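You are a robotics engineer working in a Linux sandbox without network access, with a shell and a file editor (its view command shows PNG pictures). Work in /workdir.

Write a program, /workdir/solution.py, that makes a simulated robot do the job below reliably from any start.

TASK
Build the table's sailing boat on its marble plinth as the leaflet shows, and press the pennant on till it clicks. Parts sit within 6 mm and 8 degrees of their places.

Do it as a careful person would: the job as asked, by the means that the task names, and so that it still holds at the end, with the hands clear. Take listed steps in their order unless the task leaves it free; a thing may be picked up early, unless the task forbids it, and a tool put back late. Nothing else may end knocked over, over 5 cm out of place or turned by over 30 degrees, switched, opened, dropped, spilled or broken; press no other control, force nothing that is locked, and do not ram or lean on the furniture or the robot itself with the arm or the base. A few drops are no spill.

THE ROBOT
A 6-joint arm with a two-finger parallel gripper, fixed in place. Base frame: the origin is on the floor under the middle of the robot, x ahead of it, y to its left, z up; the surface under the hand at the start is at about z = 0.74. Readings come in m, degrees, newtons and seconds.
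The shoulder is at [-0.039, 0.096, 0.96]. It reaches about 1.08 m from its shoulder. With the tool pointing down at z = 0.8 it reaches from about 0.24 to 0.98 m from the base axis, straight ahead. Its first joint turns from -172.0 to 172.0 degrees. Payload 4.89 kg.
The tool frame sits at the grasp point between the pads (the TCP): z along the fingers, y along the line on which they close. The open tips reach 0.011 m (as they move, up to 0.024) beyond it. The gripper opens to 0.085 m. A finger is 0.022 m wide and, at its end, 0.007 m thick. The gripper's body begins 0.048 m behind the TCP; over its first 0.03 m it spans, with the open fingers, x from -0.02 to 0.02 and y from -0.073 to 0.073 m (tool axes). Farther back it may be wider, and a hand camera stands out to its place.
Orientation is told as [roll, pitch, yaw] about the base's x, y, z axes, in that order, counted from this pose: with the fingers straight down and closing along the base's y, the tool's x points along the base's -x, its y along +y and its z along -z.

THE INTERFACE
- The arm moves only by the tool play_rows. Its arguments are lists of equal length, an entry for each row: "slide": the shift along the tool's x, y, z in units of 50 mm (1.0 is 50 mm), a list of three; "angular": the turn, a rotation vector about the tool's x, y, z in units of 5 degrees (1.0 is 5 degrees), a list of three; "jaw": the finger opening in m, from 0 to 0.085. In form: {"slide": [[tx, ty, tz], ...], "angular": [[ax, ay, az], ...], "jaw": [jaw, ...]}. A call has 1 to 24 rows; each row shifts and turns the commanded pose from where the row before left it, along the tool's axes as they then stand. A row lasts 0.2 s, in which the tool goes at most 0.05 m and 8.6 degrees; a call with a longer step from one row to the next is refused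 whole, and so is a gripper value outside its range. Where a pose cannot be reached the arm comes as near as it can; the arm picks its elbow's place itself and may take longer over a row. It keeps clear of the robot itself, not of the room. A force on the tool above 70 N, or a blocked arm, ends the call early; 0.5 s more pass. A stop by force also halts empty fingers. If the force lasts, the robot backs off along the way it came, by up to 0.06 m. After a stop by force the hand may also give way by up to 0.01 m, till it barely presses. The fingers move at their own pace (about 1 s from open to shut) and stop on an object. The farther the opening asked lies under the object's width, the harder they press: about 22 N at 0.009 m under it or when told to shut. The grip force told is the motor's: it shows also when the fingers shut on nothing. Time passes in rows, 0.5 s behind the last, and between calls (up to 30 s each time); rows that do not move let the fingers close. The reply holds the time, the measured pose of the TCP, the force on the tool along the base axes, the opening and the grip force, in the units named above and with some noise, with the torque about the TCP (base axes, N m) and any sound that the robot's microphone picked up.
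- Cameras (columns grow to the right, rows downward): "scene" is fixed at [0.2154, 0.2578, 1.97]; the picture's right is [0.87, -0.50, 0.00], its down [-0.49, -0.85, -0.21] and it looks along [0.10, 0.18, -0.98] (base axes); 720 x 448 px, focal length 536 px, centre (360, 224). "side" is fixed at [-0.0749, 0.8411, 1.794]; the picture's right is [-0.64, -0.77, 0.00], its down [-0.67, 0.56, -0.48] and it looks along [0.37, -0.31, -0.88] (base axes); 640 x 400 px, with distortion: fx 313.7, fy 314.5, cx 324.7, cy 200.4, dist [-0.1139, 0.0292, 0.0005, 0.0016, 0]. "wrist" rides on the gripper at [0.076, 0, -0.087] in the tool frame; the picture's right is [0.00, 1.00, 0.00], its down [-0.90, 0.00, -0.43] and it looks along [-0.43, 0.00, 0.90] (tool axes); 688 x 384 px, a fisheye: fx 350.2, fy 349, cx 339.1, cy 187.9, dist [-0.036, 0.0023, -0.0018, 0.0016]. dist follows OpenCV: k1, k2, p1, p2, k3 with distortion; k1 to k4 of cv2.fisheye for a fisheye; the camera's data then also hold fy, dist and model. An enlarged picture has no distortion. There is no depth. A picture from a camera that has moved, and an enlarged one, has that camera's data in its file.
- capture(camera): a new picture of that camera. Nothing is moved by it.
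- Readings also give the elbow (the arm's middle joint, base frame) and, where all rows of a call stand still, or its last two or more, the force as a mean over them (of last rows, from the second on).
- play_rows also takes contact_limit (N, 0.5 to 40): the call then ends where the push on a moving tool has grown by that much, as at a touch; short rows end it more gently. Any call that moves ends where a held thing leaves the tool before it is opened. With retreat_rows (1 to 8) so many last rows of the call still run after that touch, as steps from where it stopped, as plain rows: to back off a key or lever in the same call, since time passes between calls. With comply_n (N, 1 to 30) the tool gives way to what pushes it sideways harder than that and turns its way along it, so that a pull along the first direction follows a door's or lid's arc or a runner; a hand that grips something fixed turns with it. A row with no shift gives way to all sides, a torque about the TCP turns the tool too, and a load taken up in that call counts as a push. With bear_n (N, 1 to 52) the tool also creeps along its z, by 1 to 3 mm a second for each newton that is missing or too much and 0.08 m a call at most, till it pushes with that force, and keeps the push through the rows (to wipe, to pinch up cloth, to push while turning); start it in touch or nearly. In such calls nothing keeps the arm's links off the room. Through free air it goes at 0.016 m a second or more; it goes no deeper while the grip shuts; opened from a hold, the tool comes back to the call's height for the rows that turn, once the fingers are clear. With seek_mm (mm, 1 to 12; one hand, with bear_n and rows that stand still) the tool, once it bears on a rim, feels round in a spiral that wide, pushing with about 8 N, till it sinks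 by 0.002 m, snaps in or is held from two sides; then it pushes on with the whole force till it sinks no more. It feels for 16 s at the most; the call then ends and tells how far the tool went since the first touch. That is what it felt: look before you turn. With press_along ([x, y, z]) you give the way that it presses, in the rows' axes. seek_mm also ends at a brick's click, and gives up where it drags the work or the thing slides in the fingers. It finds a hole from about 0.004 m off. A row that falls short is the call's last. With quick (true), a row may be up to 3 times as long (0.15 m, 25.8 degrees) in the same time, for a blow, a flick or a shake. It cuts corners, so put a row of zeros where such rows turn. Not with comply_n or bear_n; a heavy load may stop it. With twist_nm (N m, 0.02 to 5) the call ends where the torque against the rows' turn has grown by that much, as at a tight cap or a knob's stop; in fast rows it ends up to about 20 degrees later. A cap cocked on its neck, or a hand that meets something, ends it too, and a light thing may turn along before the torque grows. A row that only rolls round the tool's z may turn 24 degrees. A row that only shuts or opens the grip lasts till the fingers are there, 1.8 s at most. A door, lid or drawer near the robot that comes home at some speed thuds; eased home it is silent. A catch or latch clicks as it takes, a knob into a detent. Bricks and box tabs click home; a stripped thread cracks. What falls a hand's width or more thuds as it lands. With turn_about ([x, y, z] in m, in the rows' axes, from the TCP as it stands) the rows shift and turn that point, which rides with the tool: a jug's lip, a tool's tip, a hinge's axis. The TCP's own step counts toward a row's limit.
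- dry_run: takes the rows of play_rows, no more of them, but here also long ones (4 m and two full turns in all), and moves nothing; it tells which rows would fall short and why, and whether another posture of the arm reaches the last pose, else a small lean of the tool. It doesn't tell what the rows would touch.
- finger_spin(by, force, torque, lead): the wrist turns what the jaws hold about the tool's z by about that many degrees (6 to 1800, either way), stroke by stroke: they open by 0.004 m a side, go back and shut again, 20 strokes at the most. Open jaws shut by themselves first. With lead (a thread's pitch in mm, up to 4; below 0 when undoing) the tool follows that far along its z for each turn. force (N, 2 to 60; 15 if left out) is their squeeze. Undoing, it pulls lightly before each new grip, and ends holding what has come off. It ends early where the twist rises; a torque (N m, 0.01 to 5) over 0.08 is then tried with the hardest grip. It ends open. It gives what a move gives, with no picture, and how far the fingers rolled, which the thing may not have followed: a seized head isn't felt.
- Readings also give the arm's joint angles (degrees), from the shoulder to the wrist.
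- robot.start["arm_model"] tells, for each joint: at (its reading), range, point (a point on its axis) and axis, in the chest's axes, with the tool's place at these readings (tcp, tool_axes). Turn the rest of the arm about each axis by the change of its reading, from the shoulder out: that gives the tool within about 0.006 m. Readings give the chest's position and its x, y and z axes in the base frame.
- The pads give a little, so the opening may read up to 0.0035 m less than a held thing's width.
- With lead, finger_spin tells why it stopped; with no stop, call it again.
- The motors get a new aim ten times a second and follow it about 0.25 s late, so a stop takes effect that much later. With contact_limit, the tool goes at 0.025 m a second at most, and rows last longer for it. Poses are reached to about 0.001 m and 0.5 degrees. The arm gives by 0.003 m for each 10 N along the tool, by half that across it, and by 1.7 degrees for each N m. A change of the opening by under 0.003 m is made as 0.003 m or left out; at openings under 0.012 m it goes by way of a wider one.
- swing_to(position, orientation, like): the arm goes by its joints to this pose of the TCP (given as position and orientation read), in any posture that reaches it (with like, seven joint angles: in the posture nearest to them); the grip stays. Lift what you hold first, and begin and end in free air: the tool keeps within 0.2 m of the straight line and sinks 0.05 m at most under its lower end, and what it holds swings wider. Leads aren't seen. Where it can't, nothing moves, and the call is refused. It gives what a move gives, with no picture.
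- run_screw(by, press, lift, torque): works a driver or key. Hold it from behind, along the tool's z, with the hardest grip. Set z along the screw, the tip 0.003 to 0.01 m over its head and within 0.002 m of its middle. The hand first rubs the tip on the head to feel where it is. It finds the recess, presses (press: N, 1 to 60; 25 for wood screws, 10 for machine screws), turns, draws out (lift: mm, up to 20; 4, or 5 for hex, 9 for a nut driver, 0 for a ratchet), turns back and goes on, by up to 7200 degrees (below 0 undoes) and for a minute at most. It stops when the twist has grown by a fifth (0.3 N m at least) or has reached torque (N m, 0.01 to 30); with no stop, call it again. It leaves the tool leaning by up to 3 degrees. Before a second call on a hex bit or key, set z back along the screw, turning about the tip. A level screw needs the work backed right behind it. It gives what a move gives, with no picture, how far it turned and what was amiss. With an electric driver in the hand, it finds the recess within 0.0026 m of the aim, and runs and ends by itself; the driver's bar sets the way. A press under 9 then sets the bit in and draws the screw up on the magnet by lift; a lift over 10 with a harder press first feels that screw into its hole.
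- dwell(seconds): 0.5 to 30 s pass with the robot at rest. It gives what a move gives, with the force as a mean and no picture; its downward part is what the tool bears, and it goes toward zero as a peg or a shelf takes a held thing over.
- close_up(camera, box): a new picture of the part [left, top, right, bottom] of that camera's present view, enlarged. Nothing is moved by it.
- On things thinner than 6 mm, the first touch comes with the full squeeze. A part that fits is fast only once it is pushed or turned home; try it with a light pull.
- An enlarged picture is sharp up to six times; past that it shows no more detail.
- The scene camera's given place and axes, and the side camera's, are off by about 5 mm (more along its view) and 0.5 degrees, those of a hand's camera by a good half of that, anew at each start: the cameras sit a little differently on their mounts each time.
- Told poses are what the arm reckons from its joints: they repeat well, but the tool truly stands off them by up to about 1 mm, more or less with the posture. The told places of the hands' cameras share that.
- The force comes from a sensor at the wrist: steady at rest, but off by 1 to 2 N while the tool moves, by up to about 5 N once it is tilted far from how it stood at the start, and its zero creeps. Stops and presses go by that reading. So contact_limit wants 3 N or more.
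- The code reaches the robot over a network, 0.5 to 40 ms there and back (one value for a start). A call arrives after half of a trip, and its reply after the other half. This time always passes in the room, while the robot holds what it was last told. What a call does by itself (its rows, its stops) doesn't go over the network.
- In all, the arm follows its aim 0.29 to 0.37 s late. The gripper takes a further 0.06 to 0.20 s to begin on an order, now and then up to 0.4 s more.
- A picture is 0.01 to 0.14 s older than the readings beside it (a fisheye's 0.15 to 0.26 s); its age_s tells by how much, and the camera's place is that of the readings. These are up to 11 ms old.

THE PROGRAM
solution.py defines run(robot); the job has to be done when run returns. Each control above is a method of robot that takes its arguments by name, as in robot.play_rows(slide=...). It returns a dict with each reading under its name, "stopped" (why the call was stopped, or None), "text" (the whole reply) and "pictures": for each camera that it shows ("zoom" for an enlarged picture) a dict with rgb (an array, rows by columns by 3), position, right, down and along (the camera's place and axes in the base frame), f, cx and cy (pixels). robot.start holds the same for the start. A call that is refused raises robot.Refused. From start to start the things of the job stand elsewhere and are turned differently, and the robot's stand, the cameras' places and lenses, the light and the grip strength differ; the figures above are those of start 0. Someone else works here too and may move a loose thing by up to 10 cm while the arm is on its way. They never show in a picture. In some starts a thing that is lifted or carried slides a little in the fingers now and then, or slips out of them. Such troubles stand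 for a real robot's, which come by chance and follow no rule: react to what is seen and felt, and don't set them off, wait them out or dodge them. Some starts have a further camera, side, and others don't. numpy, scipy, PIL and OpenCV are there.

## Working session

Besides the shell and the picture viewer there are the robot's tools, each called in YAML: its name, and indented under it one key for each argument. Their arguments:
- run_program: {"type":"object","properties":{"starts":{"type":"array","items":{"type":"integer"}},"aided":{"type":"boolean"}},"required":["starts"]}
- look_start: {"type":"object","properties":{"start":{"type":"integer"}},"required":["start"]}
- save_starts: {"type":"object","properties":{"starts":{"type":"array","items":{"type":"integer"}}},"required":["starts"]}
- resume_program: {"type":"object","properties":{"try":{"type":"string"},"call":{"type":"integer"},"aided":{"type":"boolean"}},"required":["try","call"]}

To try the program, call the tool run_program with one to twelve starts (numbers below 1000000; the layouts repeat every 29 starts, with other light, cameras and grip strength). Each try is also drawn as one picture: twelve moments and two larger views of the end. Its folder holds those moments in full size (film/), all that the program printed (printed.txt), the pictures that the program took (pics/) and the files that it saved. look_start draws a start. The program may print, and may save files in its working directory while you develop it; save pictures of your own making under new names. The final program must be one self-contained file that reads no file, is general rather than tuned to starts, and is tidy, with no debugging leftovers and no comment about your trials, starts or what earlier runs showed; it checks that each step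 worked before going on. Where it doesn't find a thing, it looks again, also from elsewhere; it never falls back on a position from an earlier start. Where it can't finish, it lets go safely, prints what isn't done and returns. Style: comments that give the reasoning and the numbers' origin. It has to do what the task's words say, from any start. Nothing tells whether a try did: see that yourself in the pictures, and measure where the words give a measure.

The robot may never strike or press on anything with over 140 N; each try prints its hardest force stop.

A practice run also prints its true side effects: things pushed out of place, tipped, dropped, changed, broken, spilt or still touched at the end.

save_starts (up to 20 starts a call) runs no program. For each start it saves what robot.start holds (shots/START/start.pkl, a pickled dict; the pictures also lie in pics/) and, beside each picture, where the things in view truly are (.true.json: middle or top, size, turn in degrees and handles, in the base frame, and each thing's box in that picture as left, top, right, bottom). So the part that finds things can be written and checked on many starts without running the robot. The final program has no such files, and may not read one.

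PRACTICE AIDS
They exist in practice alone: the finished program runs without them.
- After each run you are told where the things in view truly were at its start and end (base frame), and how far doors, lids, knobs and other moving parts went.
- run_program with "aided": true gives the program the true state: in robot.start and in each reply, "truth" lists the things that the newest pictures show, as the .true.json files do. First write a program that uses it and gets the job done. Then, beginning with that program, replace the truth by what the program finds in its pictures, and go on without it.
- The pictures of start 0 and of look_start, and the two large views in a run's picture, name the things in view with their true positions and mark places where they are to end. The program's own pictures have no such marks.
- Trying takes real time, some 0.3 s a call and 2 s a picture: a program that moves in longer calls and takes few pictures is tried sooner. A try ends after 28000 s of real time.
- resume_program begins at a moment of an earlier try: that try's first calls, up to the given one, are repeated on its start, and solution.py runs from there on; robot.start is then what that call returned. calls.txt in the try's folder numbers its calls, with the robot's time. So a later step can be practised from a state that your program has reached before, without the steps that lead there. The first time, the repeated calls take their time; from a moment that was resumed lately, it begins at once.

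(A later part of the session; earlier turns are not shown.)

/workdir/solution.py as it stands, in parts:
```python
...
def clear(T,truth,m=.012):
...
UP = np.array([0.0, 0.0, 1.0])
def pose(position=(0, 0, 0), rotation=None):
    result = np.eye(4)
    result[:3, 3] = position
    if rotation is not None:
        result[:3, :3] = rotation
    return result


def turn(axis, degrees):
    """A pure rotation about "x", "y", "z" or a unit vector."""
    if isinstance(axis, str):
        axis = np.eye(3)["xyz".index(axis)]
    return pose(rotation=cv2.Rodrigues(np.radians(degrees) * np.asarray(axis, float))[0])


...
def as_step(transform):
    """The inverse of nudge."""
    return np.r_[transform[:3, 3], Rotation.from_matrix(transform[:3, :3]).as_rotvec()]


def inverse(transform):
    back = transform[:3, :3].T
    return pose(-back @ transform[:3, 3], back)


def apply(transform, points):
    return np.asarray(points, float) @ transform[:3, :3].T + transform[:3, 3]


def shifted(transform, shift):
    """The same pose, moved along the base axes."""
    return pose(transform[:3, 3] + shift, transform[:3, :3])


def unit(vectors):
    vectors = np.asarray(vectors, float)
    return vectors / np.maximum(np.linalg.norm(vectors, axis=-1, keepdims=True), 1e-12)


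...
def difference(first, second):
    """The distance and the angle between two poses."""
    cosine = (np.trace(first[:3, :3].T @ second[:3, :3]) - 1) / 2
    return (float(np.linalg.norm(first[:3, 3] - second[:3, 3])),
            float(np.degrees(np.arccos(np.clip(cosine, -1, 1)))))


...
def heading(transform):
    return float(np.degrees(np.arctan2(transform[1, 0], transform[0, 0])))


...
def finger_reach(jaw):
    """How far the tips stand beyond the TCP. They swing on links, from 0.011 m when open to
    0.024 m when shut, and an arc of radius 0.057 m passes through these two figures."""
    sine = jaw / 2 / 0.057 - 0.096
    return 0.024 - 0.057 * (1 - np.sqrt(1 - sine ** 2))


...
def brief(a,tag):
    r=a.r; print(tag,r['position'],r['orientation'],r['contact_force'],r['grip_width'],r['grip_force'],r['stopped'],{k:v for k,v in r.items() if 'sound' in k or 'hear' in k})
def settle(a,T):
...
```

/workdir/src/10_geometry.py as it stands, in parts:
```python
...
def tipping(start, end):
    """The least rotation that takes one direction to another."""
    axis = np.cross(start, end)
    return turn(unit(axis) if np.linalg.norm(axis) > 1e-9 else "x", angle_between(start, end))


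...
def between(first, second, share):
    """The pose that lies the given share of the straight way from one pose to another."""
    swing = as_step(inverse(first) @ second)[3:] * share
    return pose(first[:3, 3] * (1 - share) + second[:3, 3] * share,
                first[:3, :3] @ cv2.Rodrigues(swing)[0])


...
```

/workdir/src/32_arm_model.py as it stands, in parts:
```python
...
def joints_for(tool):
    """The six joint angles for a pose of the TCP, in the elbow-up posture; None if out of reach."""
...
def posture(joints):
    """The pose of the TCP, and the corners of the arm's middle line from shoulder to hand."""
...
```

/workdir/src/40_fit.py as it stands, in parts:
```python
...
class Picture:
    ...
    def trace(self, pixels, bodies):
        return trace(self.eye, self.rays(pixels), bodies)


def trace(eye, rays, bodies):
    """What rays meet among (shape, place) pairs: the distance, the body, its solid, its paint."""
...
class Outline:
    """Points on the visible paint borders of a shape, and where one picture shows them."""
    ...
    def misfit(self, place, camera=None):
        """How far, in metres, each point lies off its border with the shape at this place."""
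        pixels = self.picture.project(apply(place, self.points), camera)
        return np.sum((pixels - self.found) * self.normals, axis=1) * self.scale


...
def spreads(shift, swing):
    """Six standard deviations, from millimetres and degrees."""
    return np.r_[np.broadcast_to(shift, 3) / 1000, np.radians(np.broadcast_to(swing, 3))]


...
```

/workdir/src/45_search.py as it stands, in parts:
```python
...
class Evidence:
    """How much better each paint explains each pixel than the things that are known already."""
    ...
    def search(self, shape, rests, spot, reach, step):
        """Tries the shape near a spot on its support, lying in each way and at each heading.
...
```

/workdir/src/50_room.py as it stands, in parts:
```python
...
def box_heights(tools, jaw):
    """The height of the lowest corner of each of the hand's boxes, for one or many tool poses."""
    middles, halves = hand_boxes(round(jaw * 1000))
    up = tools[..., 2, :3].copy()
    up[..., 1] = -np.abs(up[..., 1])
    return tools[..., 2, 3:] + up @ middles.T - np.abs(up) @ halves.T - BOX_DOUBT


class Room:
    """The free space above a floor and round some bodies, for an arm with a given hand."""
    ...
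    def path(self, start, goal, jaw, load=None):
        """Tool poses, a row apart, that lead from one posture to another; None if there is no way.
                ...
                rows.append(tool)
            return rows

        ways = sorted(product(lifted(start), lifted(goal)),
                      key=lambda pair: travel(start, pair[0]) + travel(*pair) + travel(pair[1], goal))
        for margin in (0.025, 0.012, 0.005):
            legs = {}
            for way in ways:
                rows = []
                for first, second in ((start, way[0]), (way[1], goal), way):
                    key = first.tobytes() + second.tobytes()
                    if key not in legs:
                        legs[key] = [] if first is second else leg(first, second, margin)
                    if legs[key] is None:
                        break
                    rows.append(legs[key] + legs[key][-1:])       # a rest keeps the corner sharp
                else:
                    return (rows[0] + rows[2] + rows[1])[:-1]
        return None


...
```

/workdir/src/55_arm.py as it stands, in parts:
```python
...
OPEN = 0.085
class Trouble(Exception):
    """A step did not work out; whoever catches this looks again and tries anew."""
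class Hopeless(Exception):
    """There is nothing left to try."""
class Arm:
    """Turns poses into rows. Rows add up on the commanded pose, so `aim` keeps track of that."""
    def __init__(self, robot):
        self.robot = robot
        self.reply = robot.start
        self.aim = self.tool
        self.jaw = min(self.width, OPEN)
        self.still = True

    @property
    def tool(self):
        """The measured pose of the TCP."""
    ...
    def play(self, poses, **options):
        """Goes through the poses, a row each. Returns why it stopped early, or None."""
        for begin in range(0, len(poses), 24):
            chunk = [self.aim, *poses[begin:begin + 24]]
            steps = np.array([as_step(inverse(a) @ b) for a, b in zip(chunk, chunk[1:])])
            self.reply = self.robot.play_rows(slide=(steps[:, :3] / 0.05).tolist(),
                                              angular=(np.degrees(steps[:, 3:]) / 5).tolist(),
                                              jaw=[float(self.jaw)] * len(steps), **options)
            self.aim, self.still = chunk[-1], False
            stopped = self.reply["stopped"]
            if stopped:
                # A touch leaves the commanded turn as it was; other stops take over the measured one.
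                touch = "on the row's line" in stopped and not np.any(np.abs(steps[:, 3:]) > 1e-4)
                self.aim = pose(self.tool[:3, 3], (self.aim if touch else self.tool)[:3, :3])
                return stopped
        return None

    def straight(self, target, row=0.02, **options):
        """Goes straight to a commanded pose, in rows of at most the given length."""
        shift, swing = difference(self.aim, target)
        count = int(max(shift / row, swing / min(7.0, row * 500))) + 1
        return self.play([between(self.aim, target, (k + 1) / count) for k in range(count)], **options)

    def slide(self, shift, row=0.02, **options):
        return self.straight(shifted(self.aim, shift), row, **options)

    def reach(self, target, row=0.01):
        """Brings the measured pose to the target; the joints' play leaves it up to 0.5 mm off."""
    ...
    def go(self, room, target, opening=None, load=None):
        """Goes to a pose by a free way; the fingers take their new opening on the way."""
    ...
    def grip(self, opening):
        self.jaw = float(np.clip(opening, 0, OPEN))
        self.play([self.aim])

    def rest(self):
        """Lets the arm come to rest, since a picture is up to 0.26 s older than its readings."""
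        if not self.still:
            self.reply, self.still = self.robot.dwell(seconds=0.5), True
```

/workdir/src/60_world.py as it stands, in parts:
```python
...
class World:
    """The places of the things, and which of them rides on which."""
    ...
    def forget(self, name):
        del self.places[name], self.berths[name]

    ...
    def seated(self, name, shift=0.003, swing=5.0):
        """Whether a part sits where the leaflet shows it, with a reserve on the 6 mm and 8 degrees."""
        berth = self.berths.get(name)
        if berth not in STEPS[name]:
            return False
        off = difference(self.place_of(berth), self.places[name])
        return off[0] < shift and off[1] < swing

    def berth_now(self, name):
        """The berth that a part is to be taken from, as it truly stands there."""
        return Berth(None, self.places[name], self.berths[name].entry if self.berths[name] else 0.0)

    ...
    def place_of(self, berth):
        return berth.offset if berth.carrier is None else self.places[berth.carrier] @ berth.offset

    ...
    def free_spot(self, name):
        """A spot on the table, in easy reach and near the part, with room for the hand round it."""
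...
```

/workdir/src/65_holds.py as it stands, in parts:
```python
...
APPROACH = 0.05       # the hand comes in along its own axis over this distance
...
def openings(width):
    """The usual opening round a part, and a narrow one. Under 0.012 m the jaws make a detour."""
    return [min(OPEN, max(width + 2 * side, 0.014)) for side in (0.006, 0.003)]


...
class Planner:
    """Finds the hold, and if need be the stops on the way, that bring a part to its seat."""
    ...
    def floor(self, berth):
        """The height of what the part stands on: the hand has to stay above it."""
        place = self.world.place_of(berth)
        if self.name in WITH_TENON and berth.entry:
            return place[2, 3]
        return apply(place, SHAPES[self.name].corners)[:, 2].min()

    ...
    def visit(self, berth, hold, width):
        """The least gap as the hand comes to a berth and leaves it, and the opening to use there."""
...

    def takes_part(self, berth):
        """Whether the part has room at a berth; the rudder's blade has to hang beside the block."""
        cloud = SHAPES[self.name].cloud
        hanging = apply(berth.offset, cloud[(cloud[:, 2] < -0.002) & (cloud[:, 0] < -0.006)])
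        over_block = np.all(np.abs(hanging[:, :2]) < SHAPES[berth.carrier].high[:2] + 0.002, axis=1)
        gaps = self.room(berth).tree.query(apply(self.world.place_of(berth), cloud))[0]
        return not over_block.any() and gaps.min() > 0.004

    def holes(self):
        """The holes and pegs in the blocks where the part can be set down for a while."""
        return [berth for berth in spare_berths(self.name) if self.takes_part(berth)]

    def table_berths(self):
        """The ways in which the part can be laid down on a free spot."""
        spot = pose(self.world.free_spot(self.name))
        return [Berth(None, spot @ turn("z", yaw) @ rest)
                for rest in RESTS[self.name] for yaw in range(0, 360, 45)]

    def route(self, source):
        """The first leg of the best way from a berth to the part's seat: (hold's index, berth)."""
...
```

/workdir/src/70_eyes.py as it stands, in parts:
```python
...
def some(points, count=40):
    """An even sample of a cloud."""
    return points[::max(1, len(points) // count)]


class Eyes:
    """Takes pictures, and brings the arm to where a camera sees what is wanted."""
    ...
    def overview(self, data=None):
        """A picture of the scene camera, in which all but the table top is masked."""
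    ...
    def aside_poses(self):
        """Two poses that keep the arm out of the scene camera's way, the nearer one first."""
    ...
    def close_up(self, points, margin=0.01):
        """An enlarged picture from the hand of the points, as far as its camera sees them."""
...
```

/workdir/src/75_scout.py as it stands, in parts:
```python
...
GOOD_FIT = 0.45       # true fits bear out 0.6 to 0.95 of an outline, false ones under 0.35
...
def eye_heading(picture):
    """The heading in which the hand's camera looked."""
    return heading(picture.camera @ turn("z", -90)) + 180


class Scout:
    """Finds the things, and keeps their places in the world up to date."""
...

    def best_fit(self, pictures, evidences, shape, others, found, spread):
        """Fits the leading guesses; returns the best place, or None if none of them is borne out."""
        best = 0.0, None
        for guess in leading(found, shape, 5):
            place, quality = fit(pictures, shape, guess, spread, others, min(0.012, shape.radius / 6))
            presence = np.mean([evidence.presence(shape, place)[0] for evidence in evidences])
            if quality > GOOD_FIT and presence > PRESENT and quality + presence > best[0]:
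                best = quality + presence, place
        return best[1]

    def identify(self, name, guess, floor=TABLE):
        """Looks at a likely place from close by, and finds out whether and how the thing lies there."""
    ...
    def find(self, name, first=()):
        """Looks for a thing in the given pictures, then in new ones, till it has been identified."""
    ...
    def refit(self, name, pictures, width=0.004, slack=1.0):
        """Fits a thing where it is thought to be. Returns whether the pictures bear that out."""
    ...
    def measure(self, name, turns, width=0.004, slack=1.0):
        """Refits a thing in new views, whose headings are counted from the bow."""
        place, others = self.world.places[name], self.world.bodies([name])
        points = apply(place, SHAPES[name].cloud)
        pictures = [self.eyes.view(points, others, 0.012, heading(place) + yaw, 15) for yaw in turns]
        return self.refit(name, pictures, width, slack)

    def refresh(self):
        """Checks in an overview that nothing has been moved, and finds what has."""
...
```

```bash
cd /workdir && python - <<'EOF'
def sub(path,old,new):
    s=open(path).read(); assert s.count(old)==1,(path,old,s.count(old)); open(path,'w').write(s.replace(old,new))
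sub('src/75_scout.py','''    return heading(picture.camera @ turn("z", -90)) + 180''','''    return heading(picture.camera) - 90''')
sub('src/65_holds.py','''    def takes_part(self, berth):''','''    def fallback(self, hold, width):
        """The best berth that a part can be put in with the hold that the hand has on it now."""
        for berths in (STEPS[self.name], self.holes(), self.table_berths()):
            usable = [berth for berth in berths if self.serves(berth, hold, width)]
            if usable:
                return max(usable, key=lambda berth: -(self.world.place_of(berth) @ hold)[2, 2])
        return None

    def serves(self, berth, hold, width):
        """Whether a hold will do at a berth. A part that is well in its hole may drop the rest."""
        height = box_heights(self.world.place_of(berth) @ hold, width).min() - self.floor(berth)
        return height > -0.002 - berth.entry / 3 and self.visit(berth, hold, width)[0] > 0.001

    def takes_part(self, berth):''')
EOF
cat > src/80_builder.py <<'EOF'
# --------------------------------------------------------------------------- building

BACK = pose((0, 0, -APPROACH))
HOVER = 0.012         # the part's lowest point is this far over its peg or hole for the last look
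# Where to try next, in mm, if a part that seems well aimed lands on the rim. The chamfers take
# up about 1.2 mm, so these cover twice that.
NUDGES = [(0, 0), (0, 0), (1, 0), (-1, 0), (0, 1), (0, -1), (2, 0), (-2, 0)]


class Builder:
    """Takes the parts and puts them in their places, looking before and after each move."""

    def __init__(self, robot):
        self.arm, self.world = Arm(robot), World()
        self.eyes = Eyes(self.arm, self.world)
        self.scout = Scout(self.eyes)
        self.hold = None          # the tool's pose in the frame of the part that it holds
        self.target = None        # the berth that this part is going to

    def held_place(self):
        return self.arm.tool @ inverse(self.hold)

    def check_held(self, name):
        if self.arm.width < 0.0012:       # the thinnest piece of the kit is a 2 mm flag
            raise Trouble(f"the {name} has slipped out of the fingers")

    def carry_to(self, name, tool):
        load = apply(inverse(self.hold), SHAPES[name].cloud)
        self.arm.go(Room(self.world.bodies()), tool, load=load)
        self.check_held(name)

    def pick(self, name):
        """Takes a part in a hold that suits its next berth, and lifts it clear."""
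        arm, world = self.arm, self.world
        planner, source = Planner(world, name), world.berth_now(name)
        index, self.target = planner.route(source)
        hold, width = planner.tools[index], planner.widths[index]
        arm.go(Room(world.bodies()), source.offset @ hold @ BACK, planner.visit(source, hold, width)[1])

        # Someone may have moved the part while the arm was on its way.
        picture = self.eyes.close_up(apply(source.offset, SHAPES[name].cloud))
        if not self.scout.refit(name, [picture]):
            if not self.scout.identify(name, source.offset):
                self.scout.find(name)
            raise Trouble(f"the {name} was not as it had been seen")
        source = world.berth_now(name)
        if not Planner(world, name).serves(source, hold, width):
            raise Trouble(f"the {name} needs another hold")

        tool = source.offset @ hold
        arm.straight(tool @ BACK)
        stopped = (arm.straight(tool @ pose((0, 0, -0.012)), 0.005, contact_limit=5)
                   or arm.straight(tool, 0.002, contact_limit=5))
        if not stopped:
            arm.reach(tool)
        elif difference(arm.tool, tool)[0] < 0.002:       # the tips have brushed the table
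            arm.slide(0.001 * UP)
        else:
            self.let_go(arm.jaw)
            raise Trouble(f"the fingers met something on the way to the {name}")
        arm.grip(0)
        if abs(arm.width - width) > 0.0045:       # the pads give by up to 3.5 mm
            self.let_go(openings(width)[0])
            raise Trouble(f"the fingers did not close on the {name}")
        self.hold = hold
        world.forget(name)
        if arm.slide((source.entry + 0.02) * UP, 0.005):
            raise Trouble(f"the {name} did not come free")

    def let_go(self, opening):
        """Opens the fingers and draws them back along the way that they came."""
        self.arm.grip(opening)
        self.hold = None
        self.arm.straight(self.arm.aim @ BACK, 0.008)

    def fit_in_hand(self, name, picture, start, spread, width):
        """The hold that a picture shows, found from a guess, and how well the picture bears it out."""
        tool = self.arm.tool
        place, quality = fit([picture], SHAPES[name], tool @ inverse(start), spread,
                             self.world.bodies(), width, tool @ pose((0, 0, 0.012)))
        return inverse(place) @ tool, quality

    def show(self, name):
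        """Holds the part against the green cloth near its berth, and measures how it is held."""
        bodies = self.world.bodies()
        room = Room(bodies)
        load = apply(inverse(self.hold), SHAPES[name].cloud)
        hover = shifted(self.world.place_of(self.target) @ self.hold, (self.target.entry + HOVER) * UP)
        best = np.inf, self.arm.aim
        for up, out, yaw in product((0.02, 0.06, 0.12), (0, 0.05, 0.1, 0.15), range(0, 360, 45)):
            tool = shifted(hover, out * turn("z", yaw)[:3, 0] + up * UP)
            joints = joints_for(tool)
            if up + out < best[0] and joints is not None:
                eye = apply(tool, CAMERA[:3, 3])
                backed = np.mean(trace(eye, unit(apply(tool, some(load, 100)) - eye), bodies)[1] >= 0)
                cost = up + out + np.sqrt(backed)
                if cost < best[0] and room.gap(joints, self.arm.width, load) > 0.015:
                    best = cost, tool
        self.carry_to(name, best[1])
        picture = self.eyes.close_up(apply(self.held_place(), SHAPES[name].cloud))

        # Between the pads a part can slide, and swing about the line on which they close.
        spread = spreads((3, 0.4, 3), (1.5, 5, 3))
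        hold, quality = self.fit_in_hand(name, picture, self.hold, spread, 0.004)
        if quality < 0.6:
            pads = pose((0, 0, 0.012))
            down = self.arm.tool[:3, :3].T @ -UP * (1, 0, 1)
            for swing, sunk in product((0, -15, 15, -35, 35), (0, 0.008)):
                start = self.hold @ inverse(pose(sunk * down) @ pads @ turn("y", swing) @ inverse(pads))
                other = self.fit_in_hand(name, picture, start, 2 * spread, 0.008)
                hold, quality = max((hold, quality), other, key=lambda pair: pair[1])
        if quality > GOOD_FIT:
            self.hold = hold
        return quality > GOOD_FIT

    def take_aim(self, name):
        """Looks at the part and its berth in one picture. Returns whether the hold is unchanged."""
        world, berth = self.world, self.target
        self.carry_to(name, shifted(world.place_of(berth) @ self.hold, (berth.entry + HOVER) * UP))
        cloud = SHAPES[name].cloud
        foot = cloud[cloud[:, 2] < SHAPES[name].low[2] + 0.04] if berth.carrier else cloud
        picture = self.eyes.close_up(np.vstack([apply(self.held_place(), foot),
                                                apply(world.place_of(berth), (0, 0, 0))]), 0.025)
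        hold, quality = self.fit_in_hand(name, picture, self.hold, spreads((0.5, 0.2, 0.5), 0.5), 0.002)
        slid = np.linalg.norm(apply(inverse(hold), foot) - apply(inverse(self.hold), foot), axis=1).max()
        if quality < GOOD_FIT or slid > 0.0015:
            return False
        self.hold = hold
        if berth.carrier:
            place = world.places[berth.carrier]
            rocks = berth.carrier in WITH_TENON
            others = [*world.bodies([berth.carrier]), (SHAPES[name], self.held_place())]
            place, quality = fit([picture], SHAPES[berth.carrier], place,
                                 spreads(0.5, 0.5 if rocks else (0.05, 0.05, 0.15)), others, 0.003,
                                 place if rocks else None)
            if quality > GOOD_FIT:
                world.set(berth.carrier, place)
        return True

    def lower(self, name, nudge_mm):
        """Lowers the part by feel. Returns whether it is down, or deep enough to drop the rest."""
        arm, berth = self.arm, self.target
        place = self.world.place_of(berth)
        axis = place[:3, 2] if berth.carrier else UP
        tool = place @ pose(np.r_[nudge_mm, 0] / 1000) @ self.hold
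        room_below = box_heights(tool, arm.width).min() - Planner(self.world, name).floor(berth)
        lowest = max(-0.0015, 0.0007 - room_below)

        def height():
            return (arm.tool - tool)[:3, 3] @ axis

        def press_to(level, row, limit):
            return arm.slide((level - height()) * axis, row, contact_limit=limit)

        arm.reach(shifted(tool, (berth.entry + 0.003) * axis), 0.004)
        # A stop comes 0.25 s late, so 1 mm rows add only some 4 N to the limit.
        stopped = press_to(max(berth.entry - 0.004, lowest), 0.001, 3.5)
        if berth.carrier and height() < berth.entry - 0.002:
            stopped = press_to(lowest + 0.004, 0.002, 10) or press_to(lowest, 0.001, 6)
        self.check_held(name)
        if stopped:
            arm.slide(0.0005 * axis)
        return height() < max(lowest + 0.004, berth.entry / 2)

    def press_till_click(self, name):
        """Pushes the pennant home, 1.5 mm or 5 N at a time."""
        axis = self.world.place_of(self.target)[:3, 2]
        for _ in range(12):
            self.arm.slide(-0.0015 * axis, 0.001)
            if self.arm.clicks:
                break
            if self.arm.reply["contact_force"][2] > 34:
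                break
        self.arm.straight(self.arm.tool, 0.002)

    def put(self, name):
        """Brings the held part to its berth, or to another if it has slid too far in the fingers."""
        arm, world = self.arm, self.world
        self.check_held(name)
        shown, nudges = False, iter(NUDGES)
        for _ in range(14):
            if not shown:
                if not self.show(name):
                    break
                planner = Planner(world, name)
                if not planner.serves(self.target, self.hold, arm.width):
                    self.target = planner.fallback(self.hold, arm.width)
                    if self.target is None:
                        break
            shown = self.take_aim(name)
            if not shown:
                continue
            nudge_mm = next(nudges, None)
            if nudge_mm is None:
                break
            if self.lower(name, nudge_mm):
                if self.target in STEPS["pennant"]:
                    self.press_till_click(name)
                return self.release(name)
            arm.straight(shifted(arm.aim, HOVER * UP), 0.003)
        self.lay_down(name)

    def release(self, name):
        """Lets go of a part at its berth, and looks how it has come to stand."""
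        opening = Planner(self.world, name).visit(self.target, self.hold, self.arm.width)[1]
        self.let_go(opening or openings(self.arm.width)[1])
        place = self.world.place_of(self.target)
        self.world.set(name, place)
        picture = self.eyes.close_up(apply(place, SHAPES[name].cloud))
        if not (self.scout.refit(name, [picture], slack=2) or self.scout.measure(name, (90, 210), 0.008, 4)
                or self.scout.identify(name, place)):
            self.world.forget(name)
            raise Trouble(f"the {name} did not stay where it was put")

    def lay_down(self, name):
        """Lays a part whose hold is unknown or useless on a free spot, by feel."""
        arm, radius = self.arm, SHAPES[name].radius
        spot = self.world.free_spot(name)
        level = tipping(arm.aim[:3, 2], -UP) @ pose(rotation=arm.aim[:3, :3])
        load = apply(inverse(self.hold), SHAPES[name].cloud)
        hangs = 0.024 - min(0.0, apply(level, load)[:, 2].min())
        self.carry_to(name, shifted(level, spot + (hangs + radius / 2) * UP))
        arm.straight(shifted(level, spot + (finger_reach(arm.width) + 0.002) * UP), 0.002, contact_limit=3.5)
        self.let_go(OPEN)
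        if not self.scout.identify(name, pose(spot) @ RESTS[name][0]):
            self.world.forget(name)

    def build(self, name):
        """Does one step of the leaflet, looking again and trying anew when something goes wrong."""
        for _ in range(14):
            try:
                if self.hold is None:
                    if name not in self.world.places:
                        self.scout.find(name)
                    if self.world.seated(name):
                        return
                    self.scout.refresh()
                    self.pick(name)
                self.put(name)
                if name == "hull" and self.world.seated(name):        # all else is aimed from it
                    self.scout.measure(name, (60, 240))
            except Trouble as trouble:
                print(f"Trying again, as {trouble}.")
                if self.hold is not None and self.arm.width < 0.0012:
                    self.hold = None
        raise Hopeless(f"the {name} would not go in its place")

    def survey(self):
        self.eyes.overview(self.arm.robot.start["pictures"]["scene"])
        for aside in 2 * self.eyes.aside_poses():
            try:
                return self.scout.survey(aside)
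            except Trouble as trouble:
                print(f"Looking again, as {trouble}.")
        raise Hopeless("the kit cannot be made out")


def run(robot):
    builder = Builder(robot)
    builder.survey()
    for name in STEPS:
        builder.build(name)
    builder.arm.go(Room(builder.world.bodies()), builder.eyes.aside_poses()[0])
EOF
python - <<'EOF'
def sub(path,old,new):
    s=open(path).read(); assert s.count(old)==1,(path,old,s.count(old)); open(path,'w').write(s.replace(old,new))
sub('/workdir/src/55_arm.py','''        self.still = True

''','''        self.still = True
        self.clicks = 0

''')
sub('/workdir/src/55_arm.py','''            stopped = self.reply["stopped"]
''','''            self.clicks += "click" in self.reply["text"].lower()
            stopped = self.reply["stopped"]
''')
EOF
cat > dev/hooks.py <<'EOF'


# ---- development hooks (not part of the final program)
import time as _time, pickle as _pickle, traceback as _tb
np.set_printoptions(precision=2, suppress=True, linewidth=200)
_NAMES={'boat hull':'hull','blue cabin':'cabin','red lifebuoy':'lifebuoy','steering wheel':'wheel','boat rudder':'rudder','blue mizzen sail':'mizzen','orange jib sail':'jib','white main sail':'main sail','red pennant':'pennant','marble plinth':'plinth'}
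_G={'depth':0,'n':0,'call':0,'t':0.0,'truth':{},'pic':0}
def _log(*a): print(f"[{_G['call']:3d} {_G['t']:5.0f}]"+' '*_G['depth'],*a,flush=True)
def _name(shape): return next((n for n,s in SHAPES.items() if s is shape),'assembly')
def _d(a,b):
    s=as_step(inverse(a)@b); return f"{s[:3]*1000} {np.degrees(s[3:])}"
class _Robot:
    def __init__(s,r): s.r=r; s.start=r.start; s.Refused=r.Refused
    def __getattr__(s,k):
        def f(**kw):
            r=getattr(s.r,k)(**kw); _G['call']+=1; _G['t']=r.get('time',_G['t'])
            if k in('capture','close_up'): _G['pic']+=1
            for t in r.get('truth',[]): _G['truth'][_NAMES.get(t['name'],t['name'])]=t
            if k in('play_rows','dwell'):
                extra=[l for l in r['text'].split('\n') if not l.startswith(('time','position','orientation','contact_force','wrist_torque','grip_','joint','elbow','chest'))and l.strip()]
                if r['stopped'] or 'contact_limit' in kw or 'bear_n' in kw or any('sound' in l or 'hear' in l or 'click' in l or 'thud' in l for l in extra) or np.abs(r['contact_force']).max()>4:
                    _log('.',len(kw.get('jaw',[])),kw.get('contact_limit',''),np.array(r['position'])*1000,'F',r['contact_force'],'w',r['grip_width'],' '.join(extra)[:150])
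            return r
        return f
_fit=fit
def fit(pictures,shape,place,spread,others=(),width=0.004,frame=None):
    new,q=_fit(pictures,shape,place,spread,others,width,frame); n=_name(shape)
    t=_G['truth'].get(n); e='' if t is None else f" err {(apply(new,shape.middle)-t['centre'])*1000}"
    _G['n']+=1; _log(f"fit#{_G['n']} {n} q={q:.2f} moved {_d(place,new)}{e}")
    ims=[]
    for p in pictures:
        im=np.ascontiguousarray(p.rgb.astype(np.uint8)); o=Outline(p,shape,new,[*others,*p.hand]).search(.0006)
        ok=(np.abs(o.misfit(new))<np.maximum(.0004,o.scale))&(o.weight>.3) if len(o.points) else []
        for px,g,f in zip(o.pixels,ok,o.faint): cv2.circle(im,tuple(np.round(px*8).astype(int)),8,(0,255,255) if f else (0,0,255) if g else (255,0,255),-1,cv2.LINE_AA,3)
        ims.append(im)
    cv2.imwrite(f"f{_G['n']:03d}_{n.replace(' ','')}.jpg",np.hstack(ims)[...,::-1],[1,85])
    return new,q
_calibrate=calibrate
def calibrate(pictures,bodies,*a):
    r=_calibrate(pictures,bodies,*a); _log('calibrate',_d(np.eye(4),r[0]),'body',_d(bodies[0][1],r[1]),round(r[2],2)); return r
def _wrap(cls,k):
    f=getattr(cls,k)
    def g(s,*a,**kw):
        _log(k,*[x for x in a if isinstance(x,(str,tuple,float))]); _G['depth']+=1; t=_time.process_time()
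        try: r=f(s,*a,**kw)
        finally: _G['depth']-=1
        if isinstance(r,(bool,np.bool_)): _log(k,'->',r)
        if k=='route':
            h=s.tools[r[0]]; _log('route ->',r[1].carrier,'w',s.widths[r[0]],'tcp',h[:3,3]*1000,'z',h[:3,2],f'{_time.process_time()-t:.1f}s')
        if k in('build','survey') and cls is Builder:
            _pickle.dump((s.world.places,s.world.cloth,s.eyes.wrist_fix,s.eyes.scene_camera,s.eyes.table_pixels,_G['call']),open(f"state_{a[0].replace(' ','') if a else 'survey'}.pkl",'wb'))
            if a: _log('DONE',a[0],_d(s.world.place_of(s.world.berths[a[0]]),s.world.places[a[0]]),f'cpu {_time.process_time():.0f} pics',_G['pic'])
        return r
    setattr(cls,k,g)
for _c,_ks in ((Builder,'pick show take_aim lower press_till_click release lay_down build survey'),(Scout,'identify find measure refresh look_into_block calibrate_wrist'),(Planner,'route fallback')):
    for _k in _ks.split():
        if hasattr(_c,_k): _wrap(_c,_k)
_presence=Evidence.presence
def _pres(s,shape,place,reach=1):
    r=_presence(s,shape,place,reach); _G.setdefault('pres',[]).append(f"{_name(shape)[:4]} {r[0]:.2f}/{r[1]:.1f}"); return r
Evidence.presence=_pres
_log0=_log
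def _log(*a):
    if _G.get('pres'): _log0('presence',', '.join(_G.pop('pres')))
    _log0(*a)
_run=run
def run(robot):
    if RESUME:
        places,cloth,wf,sc,tp,_G['call']=_pickle.loads(RESUME)
        def survey(s):
            s.world.cloth,s.eyes.wrist_fix,s.eyes.scene_camera,s.eyes.table_pixels=cloth,wf,sc,tp
            for n in ['leaflet','plinth',*SPARE_X,*STEPS]:
                if n in places: s.world.set(n,places[n])
        Builder.survey=survey
    try: _run(_Robot(robot))
    except Exception: _tb.print_exc(file=__import__('sys').stdout)
    _log('end cpu',_time.process_time(),'pics',_G['pic'])
EOF
cat > build.sh <<'EOF'
#!/bin/bash
# build.sh            -> final solution.py
# build.sh dev [state.pkl] -> with logging hooks (and a resumed world)
cd /workdir
cat src/*.py > solution.py
if [ "$1" = dev ]; then
  cat dev/hooks.py >> solution.py
  if [ -n "$2" ]; then python -c "import pickle,sys;b=open('$2','rb').read();print('RESUME =',b);print('resume at call',pickle.loads(b)[-1],file=sys.stderr)" >> solution.py; else echo "RESUME = None" >> solution.py; fi
fi
python -c "import solution"
EOF
chmod +x build.sh; ./build.sh dev
```

```text
(no output)
```

run_program:
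  starts: [0]
  aided: true

```text
start 0: the program ran to its end; ended at 9 s after 4 calls; force stops 0; side effects: none; picture: runs/008_start0/film.png
truly, at the start (base frame, m): boat hull middle [0.327, 0.724, 0.771], turned 126.0 degrees; blue cabin middle [0.787, 0.045, 0.75], turned -19.0 degrees; red lifebuoy middle [0.023, 0.821, 0.745], turned -62.0 degrees; steering wheel middle [0.055, 0.67, 0.748], turned 14.0 degrees; boat rudder middle [0.67, 0.378, 0.746], turned -53.0 degrees; blue mizzen sail middle [0.242, 0.52, 0.816], turned -34.0 degrees; orange jib sail middle [0.656, 0.205, 0.83], turned -33.0 degrees; white main sail middle [0.265, 0.589, 0.846], turned -34.0 degrees; red pennant middle [0.647, 0.128, 0.781], turned -33.0 degrees; sail block middle [0.238, 0.565, 0.755], turned -34.0 degrees; marble plinth middle [0.428, 0.428, 0.763], turned -45.0 degrees
truly, at the end (base frame, m): boat hull middle [0.327, 0.724, 0.771], turned 126.0 degrees; blue cabin middle [0.787, 0.045, 0.75], turned -19.0 degrees; red lifebuoy middle [0.023, 0.821, 0.745], turned -62.0 degrees; steering wheel middle [0.055, 0.67, 0.748], turned 14.0 degrees; boat rudder middle [0.67, 0.378, 0.746], turned -53.0 degrees; blue mizzen sail middle [0.242, 0.52, 0.816], turned -34.0 degrees; orange jib sail middle [0.656, 0.205, 0.83], turned -33.0 degrees; white main sail middle [0.265, 0.589, 0.846], turned -34.0 degrees; red pennant middle [0.647, 0.128, 0.781], turned -33.0 degrees; sail block middle [0.238, 0.565, 0.755], turned -34.0 degrees
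14 hull q=0.62 moved [10.48 -1.58 -0.  ] [-0.   -0.   -0.76] err [ 19.16 -32.66  -0.  ]
[  3     3]  fit#15 hull q=0.43 moved [-4.74  0.22  0.22] [-0.   -0.1   0.04] err [ 4.73 -1.82 -1.65]
[  3     3]  presence hull 0.63/1.0, hull 0.49/1.0, hull 0.33/1.0
[  3     3]  look_into_block
Traceback (most recent call last):
  File "solution.py", line 2077, in run
    try: _run(_Robot(robot))
         ~~~~^^^^^^^^^^^^^^^
  File "solution.py", line 1999, in run
    builder.survey()
    ~~~~~~~~~~~~~~^^
  File "solution.py", line 2047, in g
    try: r=f(s,*a,**kw)
           ~^^^^^^^^^^^
  File "solution.py", line 1991, in survey
    return self.scout.survey(aside)
           ~~~~~~~~~~~~~~~~~^^^^^^^
  File "solution.py", line 1712, in survey
    blocks = {block: rest for block, *rest in (self.look_into_block(rough[one]) for one in SPARE_X)}
                                              ^^^^^^^^^^^^^^^^^^^^^^^^^^^^^^^^^^^^^^^^^^^^^^^^^^^^^
  File "solution.py", line 1712, in <genexpr>
    blocks = {block: rest for block, *rest in (self.look_into_block(rough[one]) for one in SPARE_X)}
                                               ~~~~~~~~~~~~~~~~~~~~^^^^^^^^^^^^
  File "solution.py", line 2047, in g
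    try: r=f(s,*a,**kw)
           ~^^^^^^^^^^^
  File "solution.py", line 1667, in look_into_block
    picture = self.eyes.view(room_taken, [], 0.02, across, 15, SKY)
  File "solution.py", line 1532, in view
    self.arm.go(room, best[1], OPEN)
    ~~~~~~~~~~~^^^^^^^^^^^^^^^^^^^^^
  File "solution.py", line 1097, in go
    stopped = self.play(rows)
  File "solution.py", line 1058, in play
    self.reply = self.robot.play_rows(slide=(steps[:, :3] / 0.05).tolist(),
                 ~~~~~~~~~~~~~~~~~~~~^^^^^^^^^^^^^^^^^^^^^^^^^^^^^^^^^^^^^^
  File "solution.py", line 2018, in f
    r=getattr(s.r,k)(**kw); _G['call']+=1; _G['t']=r.get('time',_G['t'])
Refused: row 1 steps farther than a row can; nothing moved
[  3     3] end cpu 6.39914677 pics 1
```

```bash
cd /workdir && cat runs/008_start0/calls.txt | cut -c1-600; head -30 runs/008_start0/printed.txt; ls runs/008_start0 runs/008_start0/pics
```

```text
1 1.9 s play_rows
2 2.9 s dwell
3 2.9 s capture
[  0     0] survey
[  3     3]  fit#1 leaflet q=0.70 moved [ 1.3  -4.22  0.  ] [-0.   -0.   -1.39]
[  3     3]  fit#2 leaflet q=0.06 moved [ 0.43  0.27 -0.  ] [-0.   -0.    0.25]
[  3     3]  fit#3 leaflet q=0.07 moved [ 2.01 -1.51  0.  ] [-0.   -0.   -0.77]
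[  3     3]  presence leaf 0.69/0.9, leaf 0.58/0.8, leaf 0.57/0.8
[  3     3]  fit#4 plinth q=0.81 moved [0.79 0.77 0.  ] [-0.    0.    2.96]
[  3     3]  fit#5 plinth q=0.76 moved [-0.79 -1.16  0.  ] [ 0.   -0.    2.97]
[  3     3]  fit#6 plinth q=0.07 moved [-1.53 -0.44 -0.  ] [0.   0.   0.01]
[  3     3]  presence plin 0.68/1.0, plin 0.68/1.0, plin 0.24/1.0
[  3     3]  fit#7 sail block q=0.87 moved [ 0.43 -1.83 -0.  ] [-0.    0.    2.92] err [ 388.05 -384.51    0.02]
[  3     3]  fit#8 sail block q=0.88 moved [-0.4  1.8 -0. ] [ 0.  -0.   2.9] err [ 388.05 -384.55    0.02]
[  3     3]  fit#9 sail block q=0.64 moved [-2.72 -1.71 -0.  ] [-0.    0.    1.71] err [-7.13  1.63  0.02]
[  3     3]  presence sail 0.72/1.0, sail 0.72/1.0, sail 0.66/1.0
[  3     3]  fit#10 fittings block q=0.62 moved [ 2.74  1.69 -0.  ] [ 0.  -0.   1.7]
[  3     3]  fit#11 fittings block q=0.62 moved [-2.73 -1.69 -0.  ] [-0.    0.    1.69]
[  3     3]  fit#12 fittings block q=0.19 moved [-1.13  2.5   0.  ] [ 0.    0.   -2.59]
[  3     3]  presence fitt 0.66/1.0, fitt 0.66/1.0, fitt 0.49/1.0
[  3     3]  fit#13 hull q=0.89 moved [-2.94  3.33  0.  ] [ 0.   -0.   -0.02] err [-5.27  1.64  0.  ]
[  3     3]  fit#14 hull q=0.62 moved [10.48 -1.58 -0.  ] [-0.   -0.   -0.76] err [ 19.16 -32.66  -0.  ]
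[  3     3]  fit#15 hull q=0.43 moved [-4.74  0.22  0.22] [-0.   -0.1   0.04] err [ 4.73 -1.82 -1.65]
[  3     3]  presence hull 0.63/1.0, hull 0.49/1.0, hull 0.33/1.0
[  3     3]  look_into_block
Traceback (most recent call last):
  File "solution.py", line 2077, in run
    try: _run(_Robot(robot))
         ~~~~^^^^^^^^^^^^^^^
  File "solution.py", line 1999, in run
    builder.survey()
    ~~~~~~~~~~~~~~^^
  File "solution.py", line 2047, in g
runs/008_start0:
calls.txt
f001_leaflet.jpg
f002_leaflet.jpg
f003_leaflet.jpg
f004_plinth.jpg
f005_plinth.jpg
f006_plinth.jpg
f007_sailblock.jpg
f008_sailblock.jpg
f009_sailblock.jpg
f010_fittingsblock.jpg
f011_fittingsblock.jpg
f012_fittingsblock.jpg
f013_hull.jpg
f014_hull.jpg
f015_hull.jpg
film
film.png
pics
printed.txt
solution.py

runs/008_start0/pics:
000_scene.json
000_scene.png
000_side.json
000_side.png
000_wrist.json
000_wrist.png
003_scene.json
003_scene.png
```

```bash
cd /workdir && cat runs/008_start0/pics/003_scene.json; python - <<'EOF'
import sys; sys.path.insert(0,'/workdir/dev')
from t6 import *
for i in (0,1,2):
    s=start(i); j=np.delete(s['joint angles'],2); print(j, s['position'], s['orientation'], posture(j)[0][:3,3], joints_for(posture(j)[0]))
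    class R: start=s
    print(difference(Arm(R).tool,posture(j)[0]))
EOF
```

```text
{"position": [0.2154, 0.2578, 1.97], "right": [0.8664, -0.4993, 0.0], "down": [-0.4881, -0.8471, -0.2102], "along": [0.1049, 0.1821, -0.9777], "f": 535.7, "cx": 360.0, "cy": 224.0, "age_s": 0.023}[ 46.1  -4.  113.9 109.9  90.   46. ] [0.2682, 0.409, 1.0085] [0.0, 0.0, 0.0] [0.268 0.409 1.008] [ 46.1  -4.  113.9 109.9  90.   46. ]
(0.0004404562854213954, 0.10000000000019954)
[ 42.6   1.5 103.9 105.4  90.   42.5] [0.3295, 0.4295, 1.0385] [0.0, 0.0, 0.0] [0.329 0.43  1.039] [ 42.6   1.5 103.9 105.4  90.   42.5]
(0.00031054963500071306, 0.10000000000019954)
[  0.3   6.7  96.6 103.2  90.    0.4] [0.5896, 0.1368, 1.0496] [0.0, 0.1, -0.1] [0.59  0.137 1.05 ] [  0.3   6.7  96.6 103.2  90.    0.4]
(0.00034321053544366265, 0.0006981300370891076)
```

```bash
cd /workdir && python - <<'EOF'
def sub(path,old,new):
    s=open(path).read(); assert s.count(old)==1,(path,old,s.count(old)); open(path,'w').write(s.replace(old,new))
sub('src/55_arm.py','''        for begin in range(0, len(poses), 24):
            chunk = [self.aim, *poses[begin:begin + 24]]
''','''        rows = []
        for last, one in zip([self.aim, *poses], poses):        # a row takes 0.05 m and 8.6 degrees
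            shift, swing = difference(last, one)
            count = int(max(shift / 0.049, swing / 8.4)) + 1
            rows += [between(last, one, (k + 1) / count) for k in range(count)]
        for begin in range(0, len(rows), 24):
            chunk = [self.aim, *rows[begin:begin + 24]]
''')
sub('dev/hooks.py','''_presence=Evidence.presence''','''_play=Arm.play
def _pl(s,poses,**kw):
    d=difference(s.aim,poses[0])
    if d[0]>.05 or d[1]>8.6: _log('LONG FIRST ROW',d,s.joints,s.aim[:3,3],poses[0][:3,3])
    r=_play(s,poses,**kw); d=difference(s.aim,s.tool)
    if d[0]>.002 or d[1]>1: _log('aim off',np.array(d)*(1000,1),s.joints)
    return r
Arm.play=_pl
_presence=Evidence.presence''')
EOF
./build.sh dev
```

```text
(no output)
```

run_program:
  starts: [0]
  aided: true

```text
start 0: the program ran to its end; ended at 67 s after 24 calls; force stops 0; side effects: none; picture: runs/009_start0/film.png
truly, at the start (base frame, m): boat hull middle [0.327, 0.724, 0.771], turned 126.0 degrees; blue cabin middle [0.787, 0.045, 0.75], turned -19.0 degrees; red lifebuoy middle [0.023, 0.821, 0.745], turned -62.0 degrees; steering wheel middle [0.055, 0.67, 0.748], turned 14.0 degrees; boat rudder middle [0.67, 0.378, 0.746], turned -53.0 degrees; blue mizzen sail middle [0.242, 0.52, 0.816], turned -34.0 degrees; orange jib sail middle [0.656, 0.205, 0.83], turned -33.0 degrees; white main sail middle [0.265, 0.589, 0.846], turned -34.0 degrees; red pennant middle [0.647, 0.128, 0.781], turned -33.0 degrees; sail block middle [0.238, 0.565, 0.755], turned -34.0 degrees; marble plinth middle [0.428, 0.428, 0.763], turned -45.0 degrees
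truly, at the end (base frame, m): boat hull middle [0.327, 0.724, 0.771], turned 126.0 degrees; blue cabin middle [0.787, 0.045, 0.75], turned -19.0 degrees; red lifebuoy middle [0.023, 0.821, 0.745], turned -62.0 degrees; steering wheel middle [0.055, 0.67, 0.748], turned 14.0 degrees; boat rudder middle [0.67, 0.378, 0.746], turned -53.0 degrees; blue mizzen sail middle [0.242, 0.52, 0.816], turned -34.0 degrees; orange jib sail middle [0.656, 0.205, 0.83], turned -33.0 degrees; white main sail middle [0.265, 0.589, 0.846], turned -34.0 degrees; red pennant middle [0.647, 0.128, 0.781], turned -33.0 degrees; fittings block middle [0.63, 0.181, 0.76], turned -33.0 degrees
 -0.    0.65]
[ 21    55]  presence leaf 0.69/0.9, leaf 0.58/0.8, leaf 0.57/0.8
[ 21    55]  fit#52 plinth q=0.91 moved [0.8  0.63 0.  ] [-0.    0.    2.94]
[ 21    55]  fit#53 plinth q=0.88 moved [-0.78 -0.99  0.  ] [-0.   -0.    2.95]
[ 21    55]  fit#54 plinth q=0.08 moved [-1.39 -0.1  -0.  ] [ 0.    0.   -0.14]
[ 21    55]  presence plin 0.67/1.0, plin 0.67/1.0, plin 0.23/1.0
[ 21    55]  fit#55 sail block q=0.85 moved [ 0.5  -2.07 -0.  ] [-0.    0.    2.97] err [ 388.13 -384.28    0.02]
[ 21    55]  fit#56 sail block q=0.86 moved [-0.5  2.  -0. ] [ 0.   -0.    2.91] err [ 388.09 -384.34    0.02]
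[ 21    55]  fit#57 sail block q=0.64 moved [-3.07  2.89 -0.  ] [0.   0.   1.48] err [-4.71  5.56  0.02]
[ 21    55]  presence sail 0.70/1.0, sail 0.70/1.0, sail 0.67/1.0
[ 21    55]  fit#58 fittings block q=0.64 moved [ 3.07 -2.89 -0.  ] [-0.   -0.    1.49] err [-396.71  389.56   -4.98]
[ 21    55]  fit#59 fittings block q=0.64 moved [-3.07  2.89 -0.  ] [0.   0.   1.48] err [-396.71  389.56   -4.98]
[ 21    55]  fit#60 fittings block q=0.15 moved [ 0.95 -0.17  0.  ] [0.   0.   0.17] err [-396.85  385.69   -4.98]
[ 21    55]  presence fitt 0.67/1.0, fitt 0.67/1.0, fitt 0.47/1.0
[ 21    55]  fit#61 hull q=0.89 moved [-2.98  3.34  0.  ] [ 0.   -0.   -0.02] err [-5.26  1.6   0.  ]
[ 21    55]  fit#62 hull q=0.60 moved [ 9.37 -1.65 -0.  ] [-0.   0.  -0.9] err [ 18.44 -31.8   -0.  ]
[ 21    55]  fit#63 hull q=0.43 moved [-4.8   0.22  0.21] [-0.   -0.09  0.04] err [ 4.78 -1.86 -1.65]
[ 21    55]  presence hull 0.63/1.0, hull 0.49/1.0, hull 0.34/1.0
[ 21    55]  look_into_block
[ 22    66]   aim off [98.58 13.4 ] [-10.8   8.8  96.  104.5  89.8 -57.4]
[ 24    67]   fit#64 sail block q=0.75 moved [-0.4  -1.62  0.26] [-0.    0.03 -2.96] err [ 386.93 -385.54    0.28]
Looking again, as a block is not where the overview showed it.
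Traceback (most recent call last):
  File "solution.py", line 2090, in run
    try: _run(_Robot(robot))
         ~~~~^^^^^^^^^^^^^^^
  File "solution.py", line 2004, in run
    builder.survey()
    ~~~~~~~~~~~~~~^^
  File "solution.py", line 2052, in g
    try: r=f(s,*a,**kw)
           ~^^^^^^^^^^^
  File "solution.py", line 1999, in survey
    raise Hopeless("the kit cannot be made out")
<run_path>.Hopeless: the kit cannot be made out
[ 24    67] presence mizz -0.35/1.0, main -0.52/1.0, mizz -0.12/0.3, main -0.34/1.0, jib 0.09/0.6, penn 0.09/1.0, jib -0.33/1.0, penn -0.22/0.9, jib 0.09/0.6, penn 0.09/1.0
[ 24    67] end cpu 24.915036758 pics 8
```

```bash
cd /workdir && grep -v "fit#\|presence" runs/009_start0/printed.txt | head -30; cat runs/009_start0/calls.txt | tr '\n' ';'
```

```text
[  0     0] survey
[  1     2]  aim off [116.82  13.7 ] [ 70.8 -15.7 112.   96.5  90.2  46.3]
[  3     3]  look_into_block
[  3     3]   LONG FIRST ROW (0.1569711598770753, 11.126534566921116) [ 70.8 -15.6 112.1  96.4  90.1  46.3] [-0.04  0.34  1.12] [0.1  0.41 1.08]
[  4    13]   aim off [98.83 13.5 ] [-10.7   8.6  96.4 104.9  90.1 -57.2]
Looking again, as a block is not where the overview showed it.
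[  6    14]  LONG FIRST ROW (0.10306291699474564, 21.100854798856616) [-10.7   8.6  96.4 104.9  90.2 -57.1] [0.59 0.12 1.07] [0.61 0.02 1.04]
[  7    19]  aim off [55.87 13.5 ] [-38.7 -22.  116.2  94.3  89.8  52.5]
[  9    20]  look_into_block
[ 10    31]   aim off [98.79 13.6 ] [-10.8   8.6  96.3 104.8  89.8 -57.2]
Looking again, as a block is not where the overview showed it.
[ 12    32]  LONG FIRST ROW (0.05840094278703803, 14.141166837609376) [-10.9   8.6  96.3 104.8  89.8 -57.1] [0.59 0.12 1.07] [0.61 0.07 1.04]
[ 13    37]  aim off [117.04  13.6 ] [ 70.6 -15.7 112.1  96.4  90.   45.9]
[ 15    38]  look_into_block
[ 15    38]   LONG FIRST ROW (0.15754283104655456, 10.941416943077902) [ 70.5 -15.7 112.   96.3  89.8  45.8] [-0.04  0.34  1.12] [0.1  0.41 1.09]
[ 16    48]   aim off [98.64 13.41] [-10.7   8.8  96.  104.5  90.  -57.3]
Looking again, as a block is not where the overview showed it.
[ 18    49]  LONG FIRST ROW (0.10290311792328975, 20.903186476669983) [-10.7   8.8  96.1 104.5  90.1 -57.3] [0.59 0.12 1.07] [0.61 0.02 1.04]
[ 19    54]  aim off [55.39 13.7 ] [-38.7 -21.7 115.9  94.   89.8  52.7]
[ 21    55]  look_into_block
[ 22    66]   aim off [98.58 13.4 ] [-10.8   8.8  96.  104.5  89.8 -57.4]
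Looking again, as a block is not where the overview showed it.
Traceback (most recent call last):
  File "solution.py", line 2090, in run
    try: _run(_Robot(robot))
         ~~~~^^^^^^^^^^^^^^^
  File "solution.py", line 2004, in run
    builder.survey()
    ~~~~~~~~~~~~~~^^
  File "solution.py", line 2052, in g
1 1.9 s play_rows;2 2.9 s dwell;3 2.9 s capture;4 12.9 s play_rows;5 14.0 s dwell;6 14.0 s close_up;7 18.7 s play_rows;8 19.8 s dwell;9 19.8 s capture;10 30.6 s play_rows;11 31.6 s dwell;12 31.6 s close_up;13 36.9 s play_rows;14 37.9 s dwell;15 37.9 s capture;16 48.1 s play_rows;17 49.1 s dwell;18 49.1 s close_up;19 53.9 s play_rows;20 54.9 s dwell;21 54.9 s capture;22 65.9 s play_rows;23 66.9 s dwell;24 66.9 s close_up;
```

View /workdir/runs/009_start0/f064_sailblock.jpg

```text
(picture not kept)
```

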